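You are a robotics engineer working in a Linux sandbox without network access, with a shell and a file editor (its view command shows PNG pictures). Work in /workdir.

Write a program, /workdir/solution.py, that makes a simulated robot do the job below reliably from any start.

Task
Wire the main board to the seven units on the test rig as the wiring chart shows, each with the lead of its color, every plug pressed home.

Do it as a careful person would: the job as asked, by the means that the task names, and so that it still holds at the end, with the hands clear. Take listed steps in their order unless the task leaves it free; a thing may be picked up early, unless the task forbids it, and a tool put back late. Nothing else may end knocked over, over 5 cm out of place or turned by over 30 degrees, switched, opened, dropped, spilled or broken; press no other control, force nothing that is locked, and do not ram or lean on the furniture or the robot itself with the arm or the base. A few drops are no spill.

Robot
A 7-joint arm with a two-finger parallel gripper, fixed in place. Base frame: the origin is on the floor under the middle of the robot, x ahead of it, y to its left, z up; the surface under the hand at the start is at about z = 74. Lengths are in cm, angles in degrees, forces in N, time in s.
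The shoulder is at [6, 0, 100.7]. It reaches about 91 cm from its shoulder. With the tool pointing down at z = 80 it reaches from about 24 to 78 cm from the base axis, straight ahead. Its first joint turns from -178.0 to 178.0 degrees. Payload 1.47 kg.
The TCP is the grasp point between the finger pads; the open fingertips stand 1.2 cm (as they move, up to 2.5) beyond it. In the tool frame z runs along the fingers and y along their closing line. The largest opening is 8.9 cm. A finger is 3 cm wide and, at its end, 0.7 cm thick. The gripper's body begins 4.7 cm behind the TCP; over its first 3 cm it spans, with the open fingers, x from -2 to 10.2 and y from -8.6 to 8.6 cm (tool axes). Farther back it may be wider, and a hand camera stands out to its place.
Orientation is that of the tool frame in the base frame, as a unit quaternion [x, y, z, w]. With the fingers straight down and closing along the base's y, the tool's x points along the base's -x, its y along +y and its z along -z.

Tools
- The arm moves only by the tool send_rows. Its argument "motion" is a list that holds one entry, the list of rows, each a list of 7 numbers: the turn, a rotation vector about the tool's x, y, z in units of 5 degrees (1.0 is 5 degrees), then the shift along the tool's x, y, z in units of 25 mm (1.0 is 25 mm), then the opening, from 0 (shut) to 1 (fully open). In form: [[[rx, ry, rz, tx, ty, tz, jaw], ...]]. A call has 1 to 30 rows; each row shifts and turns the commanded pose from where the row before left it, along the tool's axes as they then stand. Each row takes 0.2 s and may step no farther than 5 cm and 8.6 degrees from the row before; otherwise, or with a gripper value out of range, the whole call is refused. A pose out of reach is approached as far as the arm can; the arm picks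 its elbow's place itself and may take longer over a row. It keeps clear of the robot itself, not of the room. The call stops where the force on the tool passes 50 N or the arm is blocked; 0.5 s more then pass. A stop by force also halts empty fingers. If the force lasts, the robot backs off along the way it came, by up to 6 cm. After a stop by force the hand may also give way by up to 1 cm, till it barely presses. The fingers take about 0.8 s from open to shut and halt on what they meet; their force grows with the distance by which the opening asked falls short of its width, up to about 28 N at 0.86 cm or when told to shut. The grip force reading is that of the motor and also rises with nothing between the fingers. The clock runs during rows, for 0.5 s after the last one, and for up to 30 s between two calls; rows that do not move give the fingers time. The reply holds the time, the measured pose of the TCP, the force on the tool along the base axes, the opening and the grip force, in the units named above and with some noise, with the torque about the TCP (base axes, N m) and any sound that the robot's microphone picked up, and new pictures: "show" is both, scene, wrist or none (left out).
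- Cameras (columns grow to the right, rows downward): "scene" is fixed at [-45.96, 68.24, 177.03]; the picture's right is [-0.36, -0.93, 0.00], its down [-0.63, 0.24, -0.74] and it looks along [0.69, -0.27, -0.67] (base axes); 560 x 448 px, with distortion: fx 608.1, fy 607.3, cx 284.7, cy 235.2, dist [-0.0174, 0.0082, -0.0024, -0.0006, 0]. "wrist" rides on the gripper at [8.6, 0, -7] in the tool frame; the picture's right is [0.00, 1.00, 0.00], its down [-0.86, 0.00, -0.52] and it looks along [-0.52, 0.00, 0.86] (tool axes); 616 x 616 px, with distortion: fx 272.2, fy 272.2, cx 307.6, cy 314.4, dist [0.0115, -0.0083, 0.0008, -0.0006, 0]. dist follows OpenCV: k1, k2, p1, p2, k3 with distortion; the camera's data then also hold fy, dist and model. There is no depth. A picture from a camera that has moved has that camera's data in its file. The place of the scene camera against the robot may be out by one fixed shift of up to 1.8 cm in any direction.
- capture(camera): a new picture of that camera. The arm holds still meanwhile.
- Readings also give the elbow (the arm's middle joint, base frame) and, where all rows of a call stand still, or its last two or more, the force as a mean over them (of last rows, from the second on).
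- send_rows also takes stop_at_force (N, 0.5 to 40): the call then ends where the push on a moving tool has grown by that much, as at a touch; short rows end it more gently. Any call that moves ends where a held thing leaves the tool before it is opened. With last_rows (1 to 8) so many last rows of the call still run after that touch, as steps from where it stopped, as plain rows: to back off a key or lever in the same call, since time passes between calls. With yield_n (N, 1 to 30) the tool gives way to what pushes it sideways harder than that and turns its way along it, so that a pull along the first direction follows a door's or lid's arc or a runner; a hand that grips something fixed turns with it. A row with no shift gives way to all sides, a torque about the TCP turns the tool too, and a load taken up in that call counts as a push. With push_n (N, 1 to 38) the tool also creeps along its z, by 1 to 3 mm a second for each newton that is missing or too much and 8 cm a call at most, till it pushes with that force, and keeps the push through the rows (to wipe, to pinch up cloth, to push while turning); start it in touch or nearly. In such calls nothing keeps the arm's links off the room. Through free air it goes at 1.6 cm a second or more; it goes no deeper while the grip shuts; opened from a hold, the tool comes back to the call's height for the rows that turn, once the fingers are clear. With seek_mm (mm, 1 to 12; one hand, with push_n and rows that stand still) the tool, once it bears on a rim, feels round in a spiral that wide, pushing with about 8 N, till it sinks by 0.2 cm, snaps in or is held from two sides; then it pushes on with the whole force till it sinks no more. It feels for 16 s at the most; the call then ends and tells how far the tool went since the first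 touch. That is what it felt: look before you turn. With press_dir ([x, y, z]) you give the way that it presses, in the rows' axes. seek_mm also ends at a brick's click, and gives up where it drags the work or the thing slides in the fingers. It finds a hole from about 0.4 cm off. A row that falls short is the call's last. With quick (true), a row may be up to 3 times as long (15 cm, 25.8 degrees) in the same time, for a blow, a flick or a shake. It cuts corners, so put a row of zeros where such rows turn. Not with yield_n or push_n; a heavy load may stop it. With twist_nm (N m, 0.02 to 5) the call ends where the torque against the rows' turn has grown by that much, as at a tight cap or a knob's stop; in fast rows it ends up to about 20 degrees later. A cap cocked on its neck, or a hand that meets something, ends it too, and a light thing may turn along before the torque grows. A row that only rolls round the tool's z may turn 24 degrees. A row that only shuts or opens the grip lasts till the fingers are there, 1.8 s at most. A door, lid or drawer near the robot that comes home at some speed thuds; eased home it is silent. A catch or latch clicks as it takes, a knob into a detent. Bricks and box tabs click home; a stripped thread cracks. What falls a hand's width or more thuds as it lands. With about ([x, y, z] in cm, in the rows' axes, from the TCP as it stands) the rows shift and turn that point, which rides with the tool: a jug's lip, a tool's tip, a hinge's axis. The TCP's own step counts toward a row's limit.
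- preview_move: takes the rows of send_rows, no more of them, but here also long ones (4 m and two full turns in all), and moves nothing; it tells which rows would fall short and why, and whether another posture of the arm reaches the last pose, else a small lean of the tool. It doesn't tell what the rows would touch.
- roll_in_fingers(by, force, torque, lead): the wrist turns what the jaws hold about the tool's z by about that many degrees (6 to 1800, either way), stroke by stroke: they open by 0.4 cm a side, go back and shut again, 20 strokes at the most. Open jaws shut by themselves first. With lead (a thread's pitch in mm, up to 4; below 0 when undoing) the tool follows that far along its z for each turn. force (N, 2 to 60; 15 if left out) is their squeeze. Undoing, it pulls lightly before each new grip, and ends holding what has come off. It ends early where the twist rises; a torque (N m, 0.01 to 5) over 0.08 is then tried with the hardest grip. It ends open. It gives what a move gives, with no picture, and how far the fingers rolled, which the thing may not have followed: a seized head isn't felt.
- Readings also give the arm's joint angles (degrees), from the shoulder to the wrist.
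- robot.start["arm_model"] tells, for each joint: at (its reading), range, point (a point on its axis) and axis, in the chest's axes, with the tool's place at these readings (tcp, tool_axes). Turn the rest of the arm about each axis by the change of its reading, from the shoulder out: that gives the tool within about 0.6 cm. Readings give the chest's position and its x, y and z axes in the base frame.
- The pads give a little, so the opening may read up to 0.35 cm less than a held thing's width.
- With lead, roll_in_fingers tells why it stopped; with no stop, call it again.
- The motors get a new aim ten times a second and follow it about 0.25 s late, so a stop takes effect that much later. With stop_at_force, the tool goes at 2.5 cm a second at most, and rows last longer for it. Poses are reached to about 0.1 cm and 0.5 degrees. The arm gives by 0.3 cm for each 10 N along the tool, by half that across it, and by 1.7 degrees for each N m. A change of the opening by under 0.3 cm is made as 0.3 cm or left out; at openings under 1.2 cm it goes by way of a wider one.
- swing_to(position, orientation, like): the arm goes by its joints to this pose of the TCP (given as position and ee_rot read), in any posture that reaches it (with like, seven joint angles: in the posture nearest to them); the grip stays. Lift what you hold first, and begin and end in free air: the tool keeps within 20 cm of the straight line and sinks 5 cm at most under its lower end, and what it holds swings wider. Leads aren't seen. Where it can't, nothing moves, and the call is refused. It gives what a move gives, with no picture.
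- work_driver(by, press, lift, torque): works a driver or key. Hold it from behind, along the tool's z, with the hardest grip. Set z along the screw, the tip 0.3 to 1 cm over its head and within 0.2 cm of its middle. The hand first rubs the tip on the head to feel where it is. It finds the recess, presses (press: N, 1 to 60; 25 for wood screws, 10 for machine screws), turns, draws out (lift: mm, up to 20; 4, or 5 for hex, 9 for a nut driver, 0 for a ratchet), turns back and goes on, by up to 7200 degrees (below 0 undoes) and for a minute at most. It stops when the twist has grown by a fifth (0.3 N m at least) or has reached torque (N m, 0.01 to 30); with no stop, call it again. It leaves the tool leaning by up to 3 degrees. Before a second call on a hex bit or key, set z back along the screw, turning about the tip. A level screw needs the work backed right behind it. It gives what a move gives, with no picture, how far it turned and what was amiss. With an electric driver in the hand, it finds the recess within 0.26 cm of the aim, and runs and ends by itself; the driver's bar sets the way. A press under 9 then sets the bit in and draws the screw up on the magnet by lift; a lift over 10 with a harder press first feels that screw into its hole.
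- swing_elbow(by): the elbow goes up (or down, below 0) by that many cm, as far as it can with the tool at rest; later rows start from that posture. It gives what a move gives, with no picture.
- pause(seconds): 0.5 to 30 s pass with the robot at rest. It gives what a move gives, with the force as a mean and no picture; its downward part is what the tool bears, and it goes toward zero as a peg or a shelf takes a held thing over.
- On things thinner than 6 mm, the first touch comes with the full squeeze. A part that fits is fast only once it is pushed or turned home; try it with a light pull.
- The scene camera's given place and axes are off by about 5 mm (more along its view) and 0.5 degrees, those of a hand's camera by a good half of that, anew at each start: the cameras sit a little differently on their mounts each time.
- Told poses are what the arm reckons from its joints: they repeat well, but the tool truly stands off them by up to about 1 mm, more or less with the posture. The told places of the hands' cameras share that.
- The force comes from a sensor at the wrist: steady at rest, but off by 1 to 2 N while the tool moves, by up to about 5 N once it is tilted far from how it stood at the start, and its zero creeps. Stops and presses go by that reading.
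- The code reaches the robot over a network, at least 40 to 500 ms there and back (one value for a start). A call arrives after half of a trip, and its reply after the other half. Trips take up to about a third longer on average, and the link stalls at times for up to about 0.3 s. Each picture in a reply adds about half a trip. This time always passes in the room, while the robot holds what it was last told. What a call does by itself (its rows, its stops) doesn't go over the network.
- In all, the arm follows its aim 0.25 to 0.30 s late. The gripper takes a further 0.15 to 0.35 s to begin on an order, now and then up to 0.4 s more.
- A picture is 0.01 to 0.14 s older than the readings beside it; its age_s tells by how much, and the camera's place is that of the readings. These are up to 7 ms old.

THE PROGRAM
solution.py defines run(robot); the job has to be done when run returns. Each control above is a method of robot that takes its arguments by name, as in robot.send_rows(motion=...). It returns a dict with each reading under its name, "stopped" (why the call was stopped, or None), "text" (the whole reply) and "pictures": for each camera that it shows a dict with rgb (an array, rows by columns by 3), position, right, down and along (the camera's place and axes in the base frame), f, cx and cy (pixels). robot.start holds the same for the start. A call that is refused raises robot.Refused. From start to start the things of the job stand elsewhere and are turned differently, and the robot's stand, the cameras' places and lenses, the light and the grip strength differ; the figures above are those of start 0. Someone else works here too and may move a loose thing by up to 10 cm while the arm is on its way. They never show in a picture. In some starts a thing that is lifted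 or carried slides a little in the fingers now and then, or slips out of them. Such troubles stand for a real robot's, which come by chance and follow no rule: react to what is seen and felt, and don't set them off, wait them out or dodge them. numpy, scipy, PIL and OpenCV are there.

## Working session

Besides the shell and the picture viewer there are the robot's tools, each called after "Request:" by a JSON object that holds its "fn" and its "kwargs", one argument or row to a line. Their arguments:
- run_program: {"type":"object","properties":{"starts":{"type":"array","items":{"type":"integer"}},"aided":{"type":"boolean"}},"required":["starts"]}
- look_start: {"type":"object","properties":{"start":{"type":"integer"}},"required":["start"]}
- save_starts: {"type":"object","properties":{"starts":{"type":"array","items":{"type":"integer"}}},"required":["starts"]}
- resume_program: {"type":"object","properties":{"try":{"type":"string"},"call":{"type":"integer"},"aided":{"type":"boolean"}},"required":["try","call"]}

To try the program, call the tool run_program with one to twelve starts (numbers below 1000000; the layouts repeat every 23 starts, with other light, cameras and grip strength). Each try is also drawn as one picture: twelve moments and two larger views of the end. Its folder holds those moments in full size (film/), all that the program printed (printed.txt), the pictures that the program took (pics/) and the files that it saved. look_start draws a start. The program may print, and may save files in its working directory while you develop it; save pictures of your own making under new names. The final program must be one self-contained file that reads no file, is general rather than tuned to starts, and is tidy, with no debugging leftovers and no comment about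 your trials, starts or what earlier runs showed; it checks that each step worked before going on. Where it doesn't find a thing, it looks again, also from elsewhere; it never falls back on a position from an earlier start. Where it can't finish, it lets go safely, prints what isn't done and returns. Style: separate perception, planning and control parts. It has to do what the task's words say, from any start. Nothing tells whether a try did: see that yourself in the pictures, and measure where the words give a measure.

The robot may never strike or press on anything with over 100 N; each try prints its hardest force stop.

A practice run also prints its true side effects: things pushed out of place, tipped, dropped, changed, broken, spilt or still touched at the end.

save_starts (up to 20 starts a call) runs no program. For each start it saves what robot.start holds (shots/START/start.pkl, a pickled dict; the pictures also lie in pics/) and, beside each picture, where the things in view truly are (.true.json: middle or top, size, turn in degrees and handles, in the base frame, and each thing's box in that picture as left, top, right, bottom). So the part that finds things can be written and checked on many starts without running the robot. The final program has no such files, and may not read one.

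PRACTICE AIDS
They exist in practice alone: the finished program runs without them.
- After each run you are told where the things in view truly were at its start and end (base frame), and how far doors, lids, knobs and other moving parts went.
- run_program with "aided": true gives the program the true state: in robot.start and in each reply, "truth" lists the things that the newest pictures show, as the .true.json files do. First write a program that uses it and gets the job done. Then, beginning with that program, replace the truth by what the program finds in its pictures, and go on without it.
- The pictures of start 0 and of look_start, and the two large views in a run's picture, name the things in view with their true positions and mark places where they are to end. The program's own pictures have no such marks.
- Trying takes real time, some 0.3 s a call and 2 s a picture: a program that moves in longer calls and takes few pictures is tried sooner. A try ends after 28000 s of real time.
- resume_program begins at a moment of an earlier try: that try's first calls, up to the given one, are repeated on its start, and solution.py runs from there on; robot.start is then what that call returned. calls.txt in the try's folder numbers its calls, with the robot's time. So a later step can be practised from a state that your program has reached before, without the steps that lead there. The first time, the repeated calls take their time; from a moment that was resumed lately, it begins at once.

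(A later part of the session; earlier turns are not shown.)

```bash
cd /workdir && wc -l src/*.py && cat mk.sh && cat src/a_geom.py src/b1_view.py src/b2_rig.py src/b3_chart.py
```

```text
  110 src/a_geom.py
   99 src/b1_view.py
  101 src/b2_rig.py
   83 src/b3_chart.py
  294 src/b4_plug.py
  198 src/c_kin.py
  314 src/c_plan.py
  160 src/d_arm.py
  566 src/e_job.py
 1925 total
#!/bin/bash
# usage: mk.sh [dev]
cd /workdir; cat src/[a-e]*.py > solution.py; [ -n "$1" ] && cat tmp/$1.py >> solution.py; python -m py_compile solution.py && wc -l solution.py
import contextlib
import itertools
from collections import namedtuple

import cv2
import numpy as np
from scipy.optimize import least_squares, linear_sum_assignment
from scipy.spatial.transform import Rotation

# ---------------------------------------------------------------- geometry

UP = np.array([0.0, 0.0, 1.0])
BENCH_Z = 74.0


class Pose(namedtuple("Pose", "p R")):
    """A rigid transform: position in cm and rotation matrix."""

    def __matmul__(self, other):
        return Pose(self.p + self.R @ other.p, self.R @ other.R)

    def inverse(self):
        return Pose(-self.R.T @ self.p, self.R.T)

    def out(self, points):
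        """Points given in this frame, in the parent's frame."""
        return np.asarray(points, float) @ self.R.T + self.p

    def into(self, points):
        """Points given in the parent's frame, in this frame."""
        return (np.asarray(points, float) - self.p) @ self.R

    def moved(self, shift):
        """Shifted along the parent's axes."""
        return Pose(self.p + np.asarray(shift, float), self.R)

    def at(self, point):
        """Shifted along its own axes."""
        return Pose(self.out(point), self.R)

    def turned(self, axis, degrees):
        """Turned about one of its own axes."""
        return Pose(self.p, self.R @ turn(axis, degrees))


STILL = Pose(np.zeros(3), np.eye(3))


def unit(vector):
    vector = np.asarray(vector, float)
    return vector / np.linalg.norm(vector, axis=-1, keepdims=True)


def turn(axis, degrees):
    return Rotation.from_rotvec(unit(axis) * np.radians(degrees)).as_matrix()


def rotvec(matrix):
    return Rotation.from_matrix(matrix).as_rotvec()


def from_rotvec(vector):
    return Rotation.from_rotvec(vector).as_matrix()


def angle_between(first, second):
    """The angle in degrees between two rotation matrices."""
    return float(np.degrees(np.linalg.norm(rotvec(first.T @ second))))


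def axes(z, x):
    """The rotation whose third axis is z and whose first axis is nearest to x."""
    z = unit(z)
    y = unit(np.cross(z, x))
    return np.column_stack([np.cross(y, z), y, z])


def level(degrees):
    """The level unit vector with this heading."""
    return np.array([np.cos(np.radians(degrees)), np.sin(np.radians(degrees)), 0.0])


def heading(vector):
    return float(np.degrees(np.arctan2(vector[1], vector[0])))


def wrap(degrees):
    return (degrees + 180.0) % 360.0 - 180.0


def blend(first, second, share):
    return Pose(first.p + share * (second.p - first.p),
                first.R @ from_rotvec(share * rotvec(first.R.T @ second.R)))


def apart(first, second):
    """How far two poses are apart, with 6 degrees counting as 1 cm."""
    return float(np.linalg.norm(first.p - second.p)) + angle_between(first.R, second.R) / 6


def subdivide(start, waypoints, step, swing):
    """Poses along the waypoints, at most `step` cm and `swing` degrees apart."""
    poses = []
    for goal in waypoints:
        count = int(max(1, np.ceil(np.linalg.norm(goal.p - start.p) / step),
                        np.ceil(angle_between(start.R, goal.R) / swing)))
        poses += [blend(start, goal, (i + 1) / count) for i in range(count)]
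        start = goal
    return poses


# ---------------------------------------------------------------- perception: pictures

# Each lead's plastic in dim light: its range of hue in degrees and its least saturation; then how bright light
# shifts the hue and lowers the saturation. White is told apart otherwise.
HUES = {"red": (-14, 8, 0.52, 3, 0.12), "orange": (10, 33, 0.52, 8, 0.12), "yellow": (39, 62, 0.5, 6, 0.12),
        "green": (108, 141, 0.48, 0, 0.15), "blue": (218, 243, 0.54, -6, 0.06), "purple": (249, 295, 0.44, 0, 0.14)}


class View:
    """A picture with the camera that took it."""

    def __init__(self, picture, mount=None, rig=None):
        self.rgb, self.rig = picture["rgb"], rig
        self.matrix = np.array([[picture["f"], 0, picture["cx"]],
                                [0, picture.get("fy", picture["f"]), picture["cy"]], [0, 0, 1]])
        self.dist = np.array(picture.get("dist", np.zeros(5)), float)
        told = np.column_stack([picture["right"], picture["down"], picture["along"]])
        self.told = Pose(np.array(picture["position"], float), from_rotvec(rotvec(told)))
        self.camera = self.told if mount is None else self.told @ mount
        self.hsv = cv2.cvtColor(cv2.GaussianBlur(self.rgb.astype(np.float32) / 255, (0, 0), 0.6), cv2.COLOR_RGB2HSV)
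        self.kept = {}

    def layers(self, colour):
        """An image of four layers: likeness to a lead's colour, darkness, not hidden by the hand, not before the rig."""
        if colour not in self.kept:
            clear, plain = np.ones((2, *self.rgb.shape[:2]), np.float32)
            clear[520:] = 0
            if self.rig is not None:
                rows, cols = np.indices(plain.shape)[:, ::2, ::2]
                place = self.rig.into(self.on_level(np.column_stack([cols.ravel(), rows.ravel()]), BENCH_Z + 0.4))
                plain = cv2.resize(np.float32((abs(place[:, 0]) > 23) | (abs(place[:, 1] - 3.5) > 11)).reshape(rows.shape),
                                   plain.shape[::-1])
            self.kept[colour] = np.dstack([likeness(self, colour) * clear, darkness(self), clear, plain]).astype(np.float32)
        return self.kept[colour]

    def project(self, points, camera=None):
        """Pixels of points in the base frame; far outside the picture for what is behind the camera."""
        local = (camera or self.camera).into(points)
        depth = np.maximum(local[..., 2], 1e-3)
        x, y = local[..., 0] / depth, local[..., 1] / depth
        k1, k2, p1, p2, k3 = self.dist
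        r2 = np.minimum(x * x + y * y, 3.0)
        gain = 1 + r2 * (k1 + r2 * (k2 + r2 * k3))
        bent = np.stack([x * gain + 2 * p1 * x * y + p2 * (r2 + 2 * x * x),
                         y * gain + p1 * (r2 + 2 * y * y) + 2 * p2 * x * y], axis=-1)
        return np.clip(bent * np.diag(self.matrix)[:2] + self.matrix[:2, 2], -9999, 9999)

    def rays(self, pixels):
        flat = cv2.undistortPoints(np.asarray(pixels, float).reshape(-1, 1, 2), self.matrix, self.dist)[:, 0]
        return unit(np.column_stack([flat, np.ones(len(flat))]) @ self.camera.R.T)

    def on_level(self, pixels, z):
        """Where the pixels' rays meet the level plane at height z."""
        rays = self.rays(pixels)
        return self.camera.p + rays * (z - self.camera.p[2]) / np.minimum(rays[:, 2:], -1e-3)

    def scale(self, points):
        """Pixels per cm at these points."""
        return self.matrix[0, 0] / np.maximum(self.camera.into(points)[..., 2], 1.0)

    def sample(self, image, points):
        """The image's values at a 2-D array of points; 0 outside the picture."""
        pixels = self.project(points).astype(np.float32)
        return cv2.remap(image, pixels[..., 0], pixels[..., 1], cv2.INTER_LINEAR)


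def grid(frame, xs, ys):
    """Points in the frame's x-y plane; rows follow ys and columns follow xs."""
    x, y = np.meshgrid(xs, ys)
    return frame.out(np.stack([x, y, np.zeros_like(x)], axis=-1))


def hue_mask(hsv, low, high, saturation):
    return ((hsv[..., 0] - low) % 360 <= high - low) & (hsv[..., 1] >= saturation) & (hsv[..., 2] > 0.06)


def disc(radius):
    return cv2.getStructuringElement(cv2.MORPH_ELLIPSE, (2 * radius + 1, 2 * radius + 1))


def locate_board(view):
    """The rig's rough frame from the green main board in one picture, and how well the board shows."""
    pitch = 0.5
    xs, ys = np.arange(0, 100, pitch), np.arange(-80, 80, pitch)
    green = hue_mask(view.hsv, 115, 180, 0.35).astype(np.float32)
    flat = view.sample(green, grid(Pose(UP * (BENCH_Z + 1.8), np.eye(3)), xs, ys))
    offsets = grid(Pose(np.zeros(3), np.eye(3)), *[np.arange(-19, 19.1, pitch)] * 2)
    found = []
    for angle in range(0, 180, 3):
        beyond = np.maximum(abs(offsets @ level(angle)) - 14, abs(offsets @ level(angle + 90)) - 4.5)
        inside, ring = beyond < 0, (beyond > 0.5) & (beyond < 3.5)
        scores = cv2.filter2D(flat, -1, inside / inside.sum() - 2 * ring / ring.sum(), borderType=cv2.BORDER_CONSTANT)
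        _, score, _, (col, row) = cv2.minMaxLoc(scores)
        middle = np.array([xs[col], ys[row], BENCH_Z])
        facing = angle if level(angle + 90) @ middle > 0 else angle + 180
        found.append((Pose(middle + 1.8 * level(facing + 90), turn(UP, facing)), score))
    return max(found, key=lambda item: item[1])


# ---------------------------------------------------------------- perception: the rig

# The rig's frame: origin on the bench under J4, x along the row toward J7, y toward the units.
# The board's sockets come first, from J1 on; then the units' sockets, in the same direction.
COUNT = 7
SOCKETS = np.array([[3.6 * (i - 3), 0.0, 3.8] for i in range(COUNT)] +
                   [[6.4 * (i - 3), 6.8, 3.4] for i in range(COUNT)])
PATCH_PITCH = 0.05


def on_rig(rig, place):
    along, away, _ = rig.into(place)
    return abs(along) < 23 and -7.5 < away < 14.5


def grey(view):
    return view.rgb.astype(np.float32).mean(axis=2)


def peak(scores):
    """The column and row of the highest score, to a fraction of a pixel, and that score."""
    _, best, _, (col, row) = cv2.minMaxLoc(scores)
    place = np.array([col, row], float)
    if 0 < col < scores.shape[1] - 1 and 0 < row < scores.shape[0] - 1:
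        for axis, (a, b) in enumerate((scores[row, [col - 1, col + 1]], scores[[row - 1, row + 1], col])):
            place[axis] += 0.5 * (a - b) / min(a - 2 * best + b, -1e-9)
    return place, best


def align_row(view, rig):
    """The rig's frame, refined by the row of white sockets, and how well they match."""
    pitch, reach = 0.1, 4.0
    xs, ys = np.arange(-13.2, 13.25, pitch), np.arange(-1.8, 1.85, pitch)
    x, y = np.meshgrid((xs + 1.8) % 3.6 - 1.8, ys)
    pattern = (np.maximum(abs(x), abs(y)) < 1.25) & (np.hypot(x, y) > 0.4) & (abs(xs) < 12.2)
    whiteness = view.rgb.min(axis=2).astype(np.float32)
    found = []
    for angle in np.arange(-7.0, 7.1, 1.0):
        frame = rig @ Pose(UP * SOCKETS[0, 2], turn(UP, angle))
        flat = view.sample(whiteness, grid(frame, np.arange(xs[0] - reach, xs[-1] + reach, pitch),
                                           np.arange(ys[0] - reach, ys[-1] + reach, pitch)))
        place, score = peak(cv2.matchTemplate(flat, pattern.astype(np.float32), cv2.TM_CCOEFF_NORMED))
        found.append((Pose(frame.out(np.r_[place * pitch - reach, -SOCKETS[0, 2]]), frame.R), score))
    return max(found, key=lambda item: item[1])


def mouth_pattern(on_board, slot):
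    """What a socket's mouth looks like: dark in white on the board, a bright rim in black at a unit."""
    x, y = np.meshgrid(*[np.arange(-0.95, 0.96, PATCH_PITCH)] * 2)
    beyond = np.maximum(abs(x) - 0.33, abs(y) - 0.72) if slot else np.hypot(x, y) - 0.34
    pattern = beyond > 0 if on_board else np.where(beyond > 0.06, 0.35, np.where(beyond > -0.03, 1.0, 0.0))
    return cv2.GaussianBlur(pattern.astype(np.float32), (0, 0), 1.2)


def spot_mouths(view, rig, reach):
    """For each socket mouth seen near its expected place: its number, its pixel and whether it is a slot."""
    image, spots = grey(view), []
    steps = np.arange(-0.95 - reach, 0.96 + reach, PATCH_PITCH)
    for index, place in enumerate(SOCKETS):
        frame = rig @ Pose(place, np.eye(3))
        if view.scale(frame.p) < 9:
            continue
        patch = view.sample(image, grid(frame, steps, steps))
        matches = [peak(cv2.matchTemplate(patch, mouth_pattern(index < COUNT, slot), cv2.TM_CCOEFF_NORMED))
                   for slot in (False, True)]
        slot = bool(matches[1][1] > matches[0][1])
        shift, score = matches[slot]
        if score > (0.8 if index < COUNT else 0.55):
            spots.append((index, view.project(frame.out(np.r_[shift * PATCH_PITCH - reach, 0])), slot))
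    return spots


def calibrate(views, rig):
    """The rig's frame and the hand camera's mounting error from views in different wrist poses.

    Also returns each socket's balance of votes for being a slot, and how many views agree with the result."""
    def unpack(x):
        return rig @ Pose(x[:3], turn(UP, x[3])), Pose(x[4:7], from_rotvec(np.radians(x[7:10])))

    def misses(x):
        frame, mount = unpack(x)
        return [view.project(frame.out(SOCKETS[index]), view.told @ mount) - pixel for view, index, pixel, _ in spots]

    def residuals(x):
        return np.r_[np.ravel(misses(x)), x[4:7] / 0.3, x[7:10] / 0.3]

    x = np.zeros(10)
    for reach in (0.9, 0.5):
        frame, mount = unpack(x)
        for view in views:
            view.camera = view.told @ mount
        spots = [(view, *spot) for view in views for spot in spot_mouths(view, frame, reach)]
        x = least_squares(residuals, x, loss="soft_l1", f_scale=0.7).x
    frame, mount = unpack(x)
    good = [spot for spot, miss in zip(spots, misses(x)) if np.linalg.norm(miss) < 2.5]
    slots = [sum(1 if slot else -1 for _, index, _, slot in good if index == i) for i in range(len(SOCKETS))]
    for view in views:
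        view.camera = view.told @ mount
    return frame, mount, slots, sum(sum(spot[0] is view for spot in good) >= 5 for view in views)



# ---------------------------------------------------------------- perception: the wiring chart

# The chart's frame: origin in the middle of its lower edge, x to the right, y up its face.
CHART_ROWS = 24.4 - 3.64 * np.arange(COUNT)


def standardised(image):
    image = image.astype(np.float32) - image.mean()
    return image / (np.linalg.norm(image) + 1e-6)


def chart_pattern(xs, ys):
    """How white the chart is where, leaving aside what its rows say."""
    x, y = np.meshgrid(xs, ys)
    rise = (y[..., None] - CHART_ROWS)
    pattern = np.where((abs(x) < 21) & (y > 0) & (y < 30), 1.0, 0.3)
    for left, right, middle, half, shade in ((-19.7, -14.1, 0, 1.5, 0.25), (-14.1, 5, -0.75, 0.5, 0.3),
                                             (-9, 0, 0.7, 0.6, 0.7), (8, 16.5, 0, 0.9, 0.6)):
        pattern[(x > left) & (x < right) & (abs(rise - middle).min(axis=2) < half)] = shade
    pattern[(abs(x + 0.9) < 18.3) & (abs(y - 28.2) < 1.2)] = 0.55
    return cv2.GaussianBlur(pattern.astype(np.float32), (0, 0), 1.0)


def locate_chart(view, rig):
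    """The chart's frame behind the rig, and how well it matches."""
    def frame(x):
        return rig @ Pose(np.r_[x[:2], 0], turn(UP, x[2]) @ turn([1, 0, 0], 60))

    pitch, reach = 0.33, 18.0
    xs, ys = np.arange(-23, 23, pitch), np.arange(-1, 32, pitch)
    pattern = chart_pattern(xs, ys)
    whiteness = cv2.GaussianBlur(view.rgb.min(axis=2).astype(np.float32), (0, 0), 2.0)
    found = []
    for depth, yaw in itertools.product(np.arange(14, 36, 1.0), np.arange(-24, 25, 3.0)):
        flat = view.sample(whiteness, grid(frame([0, depth, yaw]), np.arange(xs[0] - reach, xs[-1] + reach, pitch), ys))
        place, score = peak(cv2.matchTemplate(flat, pattern, cv2.TM_CCOEFF_NORMED))
        found.append((score, np.r_[([0, depth, 0] + (place[0] * pitch - reach) * level(yaw))[:2], yaw]))

    def misses(x):
        return (standardised(view.sample(whiteness, grid(frame(x), xs, ys))) - standardised(pattern)).ravel()

    def slopes(x):
        return np.column_stack([misses(x + step) - misses(x - step) for step in 0.1 * np.eye(3)]) / 0.2

    best = least_squares(misses, max(found, key=lambda item: item[0])[1], slopes, max_nfev=30)
    return frame(best.x), 1 - best.cost


def word(view, frame, half_width, half_height):
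    """The word printed round the frame's origin, cut to its ink and brought to one size."""
    patch = view.sample(grey(view), grid(frame, np.linspace(-half_width, half_width, 240),
                                         np.linspace(half_height, -half_height, 56)))
    ink = 1 - patch / (cv2.dilate(patch, np.ones((56, 25), np.uint8)) + 1)
    ink /= np.percentile(ink, 97) + 1e-3
    cols = np.flatnonzero(ink[18:38].max(axis=0) > 0.6)
    inked = ink[:, 60:180].mean(axis=1) > 0.2
    rows = np.flatnonzero(inked & (np.cumsum(~inked) == np.cumsum(~inked)[28]))
    if len(cols) < 20 or len(rows) < 8:
        return np.zeros((16, 96), np.float32)
    cut = cv2.resize(ink[rows[0]:rows[-1] + 1, cols[0]:cols[-1] + 1], (96, 16), interpolation=cv2.INTER_AREA)
    return standardised(cv2.GaussianBlur(cut, (0, 0), 1.2))


def read_chart(chart_view, chart, rig_view, rig):
    """For each board socket its lead's colour and its unit's place in the row, and how sure that is."""
    names = list(HUES) + ["white"]
    shares = np.zeros((COUNT, len(names)))
    for row, y in enumerate(CHART_ROWS):
        bar = chart_view.sample(chart_view.rgb.astype(np.float32) / 255,
                                grid(chart, np.linspace(-12, 3, 40), y - 0.75 + np.linspace(-0.15, 0.15, 3)))
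        hsv = cv2.cvtColor(bar, cv2.COLOR_RGB2HSV)
        shares[row] = [hue_mask(hsv, low - 4, high + 4, 0.35).mean() for low, high, *_ in HUES.values()] + \
                      [(hsv[..., 1] < 0.25).mean()]
    charted = [word(chart_view, chart @ Pose(np.array([12.2, y, 0]), np.eye(3)), 6.7, 1.2) for y in CHART_ROWS]
    labels = [word(rig_view, rig @ Pose(place - [0, 2.35, 0], np.eye(3)), 2.92, 0.68) for place in SOCKETS[COUNT:]]
    alike = np.array([[(first * second).sum() for second in labels] for first in charted])
    rows, colours = linear_sum_assignment(-shares)
    units = linear_sum_assignment(-alike)[1]
    rivals = np.where(np.eye(COUNT, dtype=bool)[units], -1, alike).max(axis=1)
    return ([(names[colour], int(place)) for colour, place in zip(colours, units)],
            min(shares[rows, colours].min() / 2, np.sort(alike[rows, units] - rivals)[1]))
```

```bash
cd /workdir && cat src/b4_plug.py
```

```text
# ---------------------------------------------------------------- perception: plugs and leads

# A plug's frame: origin in the middle of its body, z toward its pin, y across its wider faces.
ROUND_BODY, FLAT_BODY = np.array([0.7, 0.7, 1.2]), np.array([0.6, 0.9, 1.2])
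PIN_LENGTH, BOOT_LENGTH = 0.9, 0.9
# The motions that a fit may use, as shifts along and turns about the plug's own axes.
ANY_WAY = np.eye(6)
IN_SOCKET = np.array([[0, 0, 1, 0, 0, 0], [0, 1.5, 0, 1, 0, 0], [-1.5, 0, 0, 0, 1, 0], [0, 0, 0, 0, 0, 1]])

Lead = namedtuple("Lead", "colour body board unit")


def ramp(values, zero, one):
    return np.clip((values - zero) / (one - zero), 0, 1)


def likeness(view, colour):
    """How much each pixel looks like a lead's plastic, from 0 to 1."""
    hue, saturation, value = np.moveaxis(view.hsv, 2, 0)
    if colour != "white":
        low, high, least, drift, fade = HUES[colour]
        return (ramp(abs(wrap(hue - (low + high) / 2 - drift * ramp(value, 0.6, 1.0))) - (high - low) / 2, 3, -3)
                * ramp(saturation - least + fade * ramp(value, 0.3, 0.75), -0.1, 0.1) * ramp(value, 0.04, 0.08))
    bench = hue_mask(view.hsv, 185, 220, 0.1).astype(np.float32) + 1e-6
    around = cv2.blur(np.dstack([saturation * bench, value * bench, bench]), (61, 61))
    tint, shine = around[..., 0] / around[..., 2], around[..., 1] / around[..., 2]
    bluish = abs(wrap(hue - 205)) < 70
    return (ramp(saturation / np.where(bluish, np.clip(tint, 0.12, 0.4), 0.4), 0.65, 0.35)
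            * ramp(value / (shine + 1e-3), 0.3, 0.5)).astype(np.float32)


def darkness(view):
    """How much each pixel looks like a plug's black boot, from 0 to 1."""
    value = view.hsv[..., 2]
    around = cv2.morphologyEx(value, cv2.MORPH_CLOSE, np.ones((31, 31), np.uint8))
    return ramp(value / np.clip(around, 0.1, 0.6), 0.55, 0.2)


def coverage(rgb, alike, pitch):
    """The share of each pixel that a plug covers, from the mix of its colour with the bench's."""
    inner = cv2.erode(np.uint8(alike > 0.8), disc(round(0.2 / pitch))) > 0
    if min(inner.sum(), (alike < 0.2).sum()) < 3:
        return alike
    colours = [np.median(rgb[inner], axis=0), np.median(rgb[alike < 0.2], axis=0)]
    own, bench = np.moveaxis(np.maximum(rgb @ np.linalg.pinv(colours), 0), 2, 0)
    share = np.maximum(own / (own + bench + 0.03), own / np.maximum(cv2.dilate(own, disc(round(0.2 / pitch))), 0.4))
    return ramp(share, 0.25, 0.75) * cv2.dilate(alike, disc(round(0.45 / pitch)))


def ray_gap(origins, rays, half):
    """By how much each ray passes outside a box round the origin; below 0 where it goes through."""
    a, b = [1, 2, 0], [2, 0, 1]
    first, second = rays[a], rays[b]
    gaps = abs(origins[a] * second - origins[b] * first) - half[a, None] * abs(second) - half[b, None] * abs(first)
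    return (gaps / np.sqrt(first ** 2 + second ** 2 + 1e-9)).max(axis=0)


class Outline:
    """The pictures round one place, against which a plug's pose is scored and fitted."""

    def __init__(self, views, lead, centre, pitch):
        self.lead, self.pitch = lead, pitch
        steps = np.arange(-2.9, 2.91, pitch)
        parts = []
        for view in views:
            points = grid(Pose(centre, axes(centre - view.camera.p, view.camera.R[:, 0])), steps, steps)
            blur = 0.5 * pitch * view.scale(centre)
            layers, rgb = (view.sample(cv2.GaussianBlur(image, (0, 0), blur), points)
                           for image in (view.layers(lead.colour), np.float32(view.rgb) / 255))
            if pitch < 0.1 and lead.colour != "white":
                layers[..., 0] += layers[..., 3] * (coverage(rgb, layers[..., 0].copy(), pitch) - layers[..., 0])
            rays = unit(points.reshape(-1, 3) - view.camera.p)
            soft = np.hypot(0.7 * pitch, 0.8 / view.scale(centre))
            parts.append(np.column_stack([layers.reshape(-1, 4), rays, np.tile(np.r_[view.camera.p, soft], (len(rays), 1))]))
        table = np.vstack(parts)
        table = table[table[:, 2] > 0.99].T.astype(np.float32)
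        self.colour, self.dark, _, self.plain = table[:4]
        self.rays, self.origins, self.soft = table[4:7], table[7:10], table[10]

    def draw(self, pose):
        """Where a plug in this pose shows its colour, its boot and its pin, and each ray's gap to its body."""
        R, body = pose.R.T.astype(np.float32), self.lead.body
        origins, rays = R @ (self.origins - pose.p[:, None].astype(np.float32)), R @ self.rays

        def cover(along, half, rounding):
            gap = ray_gap(origins - np.float32([[0], [0], [along]]), rays, np.float32(half) - rounding) - rounding
            return 0.5 - 0.5 * np.tanh(gap / (1.2 * self.soft)), gap

        shell, gap = cover(0, body, 0.25)
        boot = cover(-body[2] - BOOT_LENGTH / 2, [0.33, 0.33, BOOT_LENGTH / 2], 0.25)[0]
        pin = cover(body[2] + PIN_LENGTH / 2, [*np.where(body[:2] > 0.8, 0.6, 0.2), PIN_LENGTH / 2], 0.12)[0]
        cord = cover(-body[2] - BOOT_LENGTH - 0.5, [0.2, 0.2, 0.6], 0.15)[0]
        boot = boot * (1 - np.where(origins[2] > -body[2], shell, cord * (origins[2] < -body[2] - BOOT_LENGTH)))
        pin = pin * (1 - shell * (origins[2] < body[2]))
        return np.maximum(shell * (1 - pin), cord) * (1 - boot), boot, pin, gap

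    def misses(self, pose):
        """Colour missing inside the body, colour beyond it before the bare bench, and light on the boot."""
        shell, boot, pin, _ = self.draw(pose)
        excused = np.maximum(1 - self.plain, pin) if self.lead.colour == "white" else 0.7 * (1 - self.plain)
        colour = (shell - self.colour) * np.where(shell < self.colour, 1 - excused, 1)
        return self.pitch * np.r_[colour, 0.7 * np.maximum(boot - self.dark, 0)]

    def cost(self, pose):
        return float((self.misses(pose) ** 2).sum())

    def fit(self, pose, freedom, rounds, height=None):
        """The best pose near this one; with `height`, its lowest point stays that far over the bench."""
        def nudged(step):
            moved = pose @ Pose(step[:3], from_rotvec(step[3:]))
            return moved if height is None else moved.moved(UP * (height - hover(self.lead, moved)))

        for _ in range(rounds):
            misses = self.misses(nudged(np.zeros(6)))
            slopes = np.array([self.misses(nudged(0.02 * step)) - misses for step in freedom]) / 0.02
            pose = nudged(-np.linalg.solve(slopes @ slopes.T + 0.02 * np.eye(len(freedom)), slopes @ misses) @ freedom)
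        return pose

    def quality(self, pose):
        """Near 1 where the colour fills the outline and ends at it, and the boot is dark."""
        shell, boot, _, gap = self.draw(pose)
        inside, ring = (shell > 0.8) & (gap < 0), ((gap > 0.15) & (gap < 0.5)) * (0.1 + self.plain)
        if inside.sum() * self.pitch ** 2 < 1.0:
            return 0.0
        pale = ((boot > 0.6) * (1 - self.dark)).sum() / ((boot > 0.6).sum() + 0.1 / self.pitch ** 2)
        return float(self.colour[inside].mean() - (self.colour * ring).sum() / (ring.sum() + 1e-3) - 0.3 * pale)


def hover(lead, plug):
    """How high a plug's lowest point is over the bench."""
    slopes = abs(plug.R[2])
    body, tip = slopes @ lead.body, -plug.R[2, 2] * (lead.body[2] + PIN_LENGTH) + 0.15
    return plug.p[2] - max(body, tip) - BENCH_Z


def plug_axes(yaw, pitch=0.0, roll=0.0):
    """A plug that points along a heading, dipped by `pitch`; without roll its x is up."""
    return axes(level(yaw), UP) @ turn([0, 1, 0], -pitch) @ turn(UP, roll)


def dip_of(plug):
    return float(-np.degrees(np.arcsin(np.clip(plug.R[2, 2], -1, 1))))


def sliding(plug, tipping=False):
    """A plug's motions over the bench: two level shifts, a turn about the vertical and maybe a change of its dip."""
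    turns = [UP, level(heading(plug.R[:, 2]) + 90)][:1 + tipping] @ plug.R
    return np.block([[plug.R[:2], np.zeros((2, 3))], [np.zeros_like(turns), turns]])


def fit_lying(view, lead, centre):
    """The pose of a plug that lies flat near a place, and its quality."""
    rough = Outline([view], lead, centre, 0.2)
    guesses = sorted((Pose(centre, plug_axes(yaw)) for yaw in range(0, 360, 20)), key=rough.cost)
    best = min((rough.fit(guess, sliding(guess), 5) for guess in guesses[:2]), key=rough.cost)
    fine = Outline([view], lead, best.p, 0.09)
    pose = fine.fit(best, sliding(best), 5)
    return pose, fine.quality(pose)


def settled(outline, plug):
    """A plug on the bench mostly lies level across, and often along too: the plainest pose that fits about as well."""
    dip, options = dip_of(plug), [(plug, 0.45)]
    for roll, tipping in itertools.product((0, 90), (False, True)):
        if (outline.lead.body is FLAT_BODY and abs(dip) < 45) if tipping else -12 < dip < 6:
            guess = Pose(plug.p, plug_axes(heading(plug.R[:, 2]), tipping * dip, roll))
            options.append((outline.fit(guess, sliding(guess, tipping), 5, 0.0), 0.15 * tipping))
    return min(options, key=lambda option: outline.cost(option[0]) + option[1])[0]


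def fit_standing(views, lead, centre):
    """The pose of a plug in whatever attitude near a place, and its quality."""
    rough = Outline(views, lead, centre, 0.2)
    guesses = sorted((Pose(centre, plug_axes(*angles))
                      for angles in itertools.product(range(0, 360, 20), (0, 30, 60), (0, 45, 90, 135))), key=rough.cost)
    pose = min((rough.fit(guess, ANY_WAY, 5) for guess in guesses[:10]), key=lambda fit: rough.cost(fit) + max(fit.R[2, 2], 0))
    fine = Outline(views, lead, pose.p, 0.09)
    pose = fine.fit(pose, ANY_WAY, 4)
    height = 0.0 if hover(lead, pose) < 0.35 else None
    pose = min((fine.fit(pose.turned(UP, roll), ANY_WAY, 6, height) for roll in (0, 45, 90, 135)), key=fine.cost)
    if height is not None:
        pose = settled(fine, pose)
    return pose, fine.quality(pose)


def follow_plug(view, lead, plug, width):
    """A known plug's pose after a small shift over the bench; None if it no longer shows there.

    `width` is the size of its body along the pose's y."""
    lead = lead._replace(body=np.array([lead.body[:2].sum() - width / 2, width / 2, lead.body[2]]))
    pose = plug
    for pitch in (0.25, 0.09):
        outline = Outline([view], lead, pose.p, pitch)
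        pose = outline.fit(pose, sliding(pose), 5, hover(lead, plug))
    return pose if outline.quality(pose) > 0.45 and np.linalg.norm(pose.p - plug.p) < 1.5 else None


def presence(views, lead, socket, seat, mouths):
    """How clearly a plug shows in its socket; well below 0 where it doesn't, or the socket's bare mouth does.

    A white plug stands out poorly from the board's white sockets."""
    rough, fine = (Outline(views, lead, seat.p, pitch) for pitch in (0.2, 0.1))
    pose = fine.fit(min((rough.fit(seat.turned(UP, roll), IN_SOCKET, 3)
                         for roll in ((0,) if lead.body is FLAT_BODY else (0, 30, 60))), key=rough.cost), IN_SOCKET, 5)
    return fine.quality(pose) + 0.3 * (lead.colour == "white" and socket < COUNT) - mouths.count((socket, lead.body is FLAT_BODY))


def blobs(view, lead, z):
    """The pixels at which something of the lead's colour and of a plug's size shows, about at height z."""
    mask = view.layers(lead.colour)[..., 0] > 0.5
    depth = cv2.distanceTransform(mask.astype(np.uint8), cv2.DIST_L2, 5)
    peaks = (depth >= cv2.dilate(depth, disc(5))) & (depth > 1.9)
    if not peaks.any():
        return []
    pixels = np.argwhere(peaks)[:, ::-1]
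    scales = view.scale(view.on_level(pixels, z))
    radii = depth[peaks] / scales
    found = []
    for index in np.argsort(-radii):
        pixel, scale = pixels[index], scales[index]
        if 0.42 < radii[index] < 1.7 and all(np.linalg.norm(pixel - other) > 1.8 * scale for other in found):
            near = np.argwhere(depth > 0.6 * radii[index] * scale)[:, ::-1]
            found.append(near[np.linalg.norm(near - pixel, axis=1) < 1.5 * scale].mean(axis=0))
    return found


def crossing(first, first_ray, second, second_ray):
    """The point at which two rays come nearest, and how far apart they are there."""
    depths = np.linalg.lstsq(np.column_stack([first_ray, -second_ray]), second - first, rcond=None)[0]
    a, b = first + depths[0] * first_ray, second + depths[1] * second_ray
    return (a + b) / 2, float(np.linalg.norm(a - b))


def lying_plugs(view, lead, allowed):
    """The lead's plugs that one view shows on the bench, the clearest first."""
    found = []
    for pixel in blobs(view, lead, BENCH_Z + 0.7):
        place = view.on_level([pixel], BENCH_Z + lead.body[0])[0]
        if allowed(place, view):
            found.append(fit_lying(view, lead, place))
    return distinct(found, 0.6)


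def standing_plugs(views, lead, allowed):
    """The lead's plugs in whatever attitude, from two views, the clearest first.

    Parts of the rig can look much like a plug, so one that lies there has to show more clearly."""
    rays = [[view.rays([pixel])[0] for pixel in blobs(view, lead, BENCH_Z + 1.2)] for view in views]
    found = []
    for first, second in itertools.product(*rays):
        place, miss = crossing(views[0].camera.p, first, views[1].camera.p, second)
        if miss < 0.8 and -0.3 < place[2] - BENCH_Z < 10 and all(allowed(place, view) for view in views):
            found.append(fit_standing(views, lead, place))
    return distinct([(pose, quality - 0.17 * on_rig(views[0].rig, pose.p))
                     for pose, quality in found if allowed(pose.p, views[0])], 0.55)


def distinct(found, least):
    kept = []
    for pose, quality in sorted(found, key=lambda item: -item[1]):
        if quality > least and all(np.linalg.norm(pose.p - other.p) > 1.5 for other in kept):
            kept.append(pose)
    return kept[:2]


def foreign(view, others, points):
    """How much each of these points looks like one of the other leads, leaving aside the grey fringes of things."""
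    shown = [cv2.morphologyEx(view.layers(other.colour)[..., 0], cv2.MORPH_OPEN,
                              np.ones((2, 2) if other.colour == "white" else (1, 1))) for other in others]
    return np.max([view.sample(image, points) for image in shown] + [0 * points[..., 0]], axis=0)


def crowded(view, plug, others):
    """Whether another lead lies where the fingers would come down beside this plug."""
    floor = Pose(np.r_[plug.p[:2], BENCH_Z + 0.3], axes(UP, plug.R[:, 2]))
    return foreign(view, others, grid(floor, np.arange(-1.8, 0.8, 0.1), np.arange(-2.3, 2.31, 0.1))).mean() > 0.025


def buried_length(view, lead, ends, others):
    """For how many cm other leads lie over the cord between these two plugs."""
    pitch = 0.15
    first, last = (end.out([0, 0, -2.2]) * [1, 1, 0] + UP * (BENCH_Z + 0.25) for end in ends)
    points = grid(Pose(first, axes(UP, last - first)), np.arange(0, np.linalg.norm(last - first) + pitch, pitch),
                  np.arange(-60, 61) * pitch)
    own = view.sample(view.layers(lead.colour), points)[..., 0]
    rows = np.arange(len(own))
    bends = 0.05 * (rows[:, None] - rows) ** 2.0
    cost, buried = 0.3 * abs(rows - 60.0), np.zeros(len(rows))
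    for shown, covered in zip(own.T, np.maximum(foreign(view, others, points) - own, 0).T):
        origin = np.argmin(cost + bends, axis=1)
        cost, buried = cost[origin] + bends[rows, origin] + 1 - shown, buried[origin] + covered * pitch
    return float(buried[np.argmin(cost + 0.3 * abs(rows - 60.0))])
```

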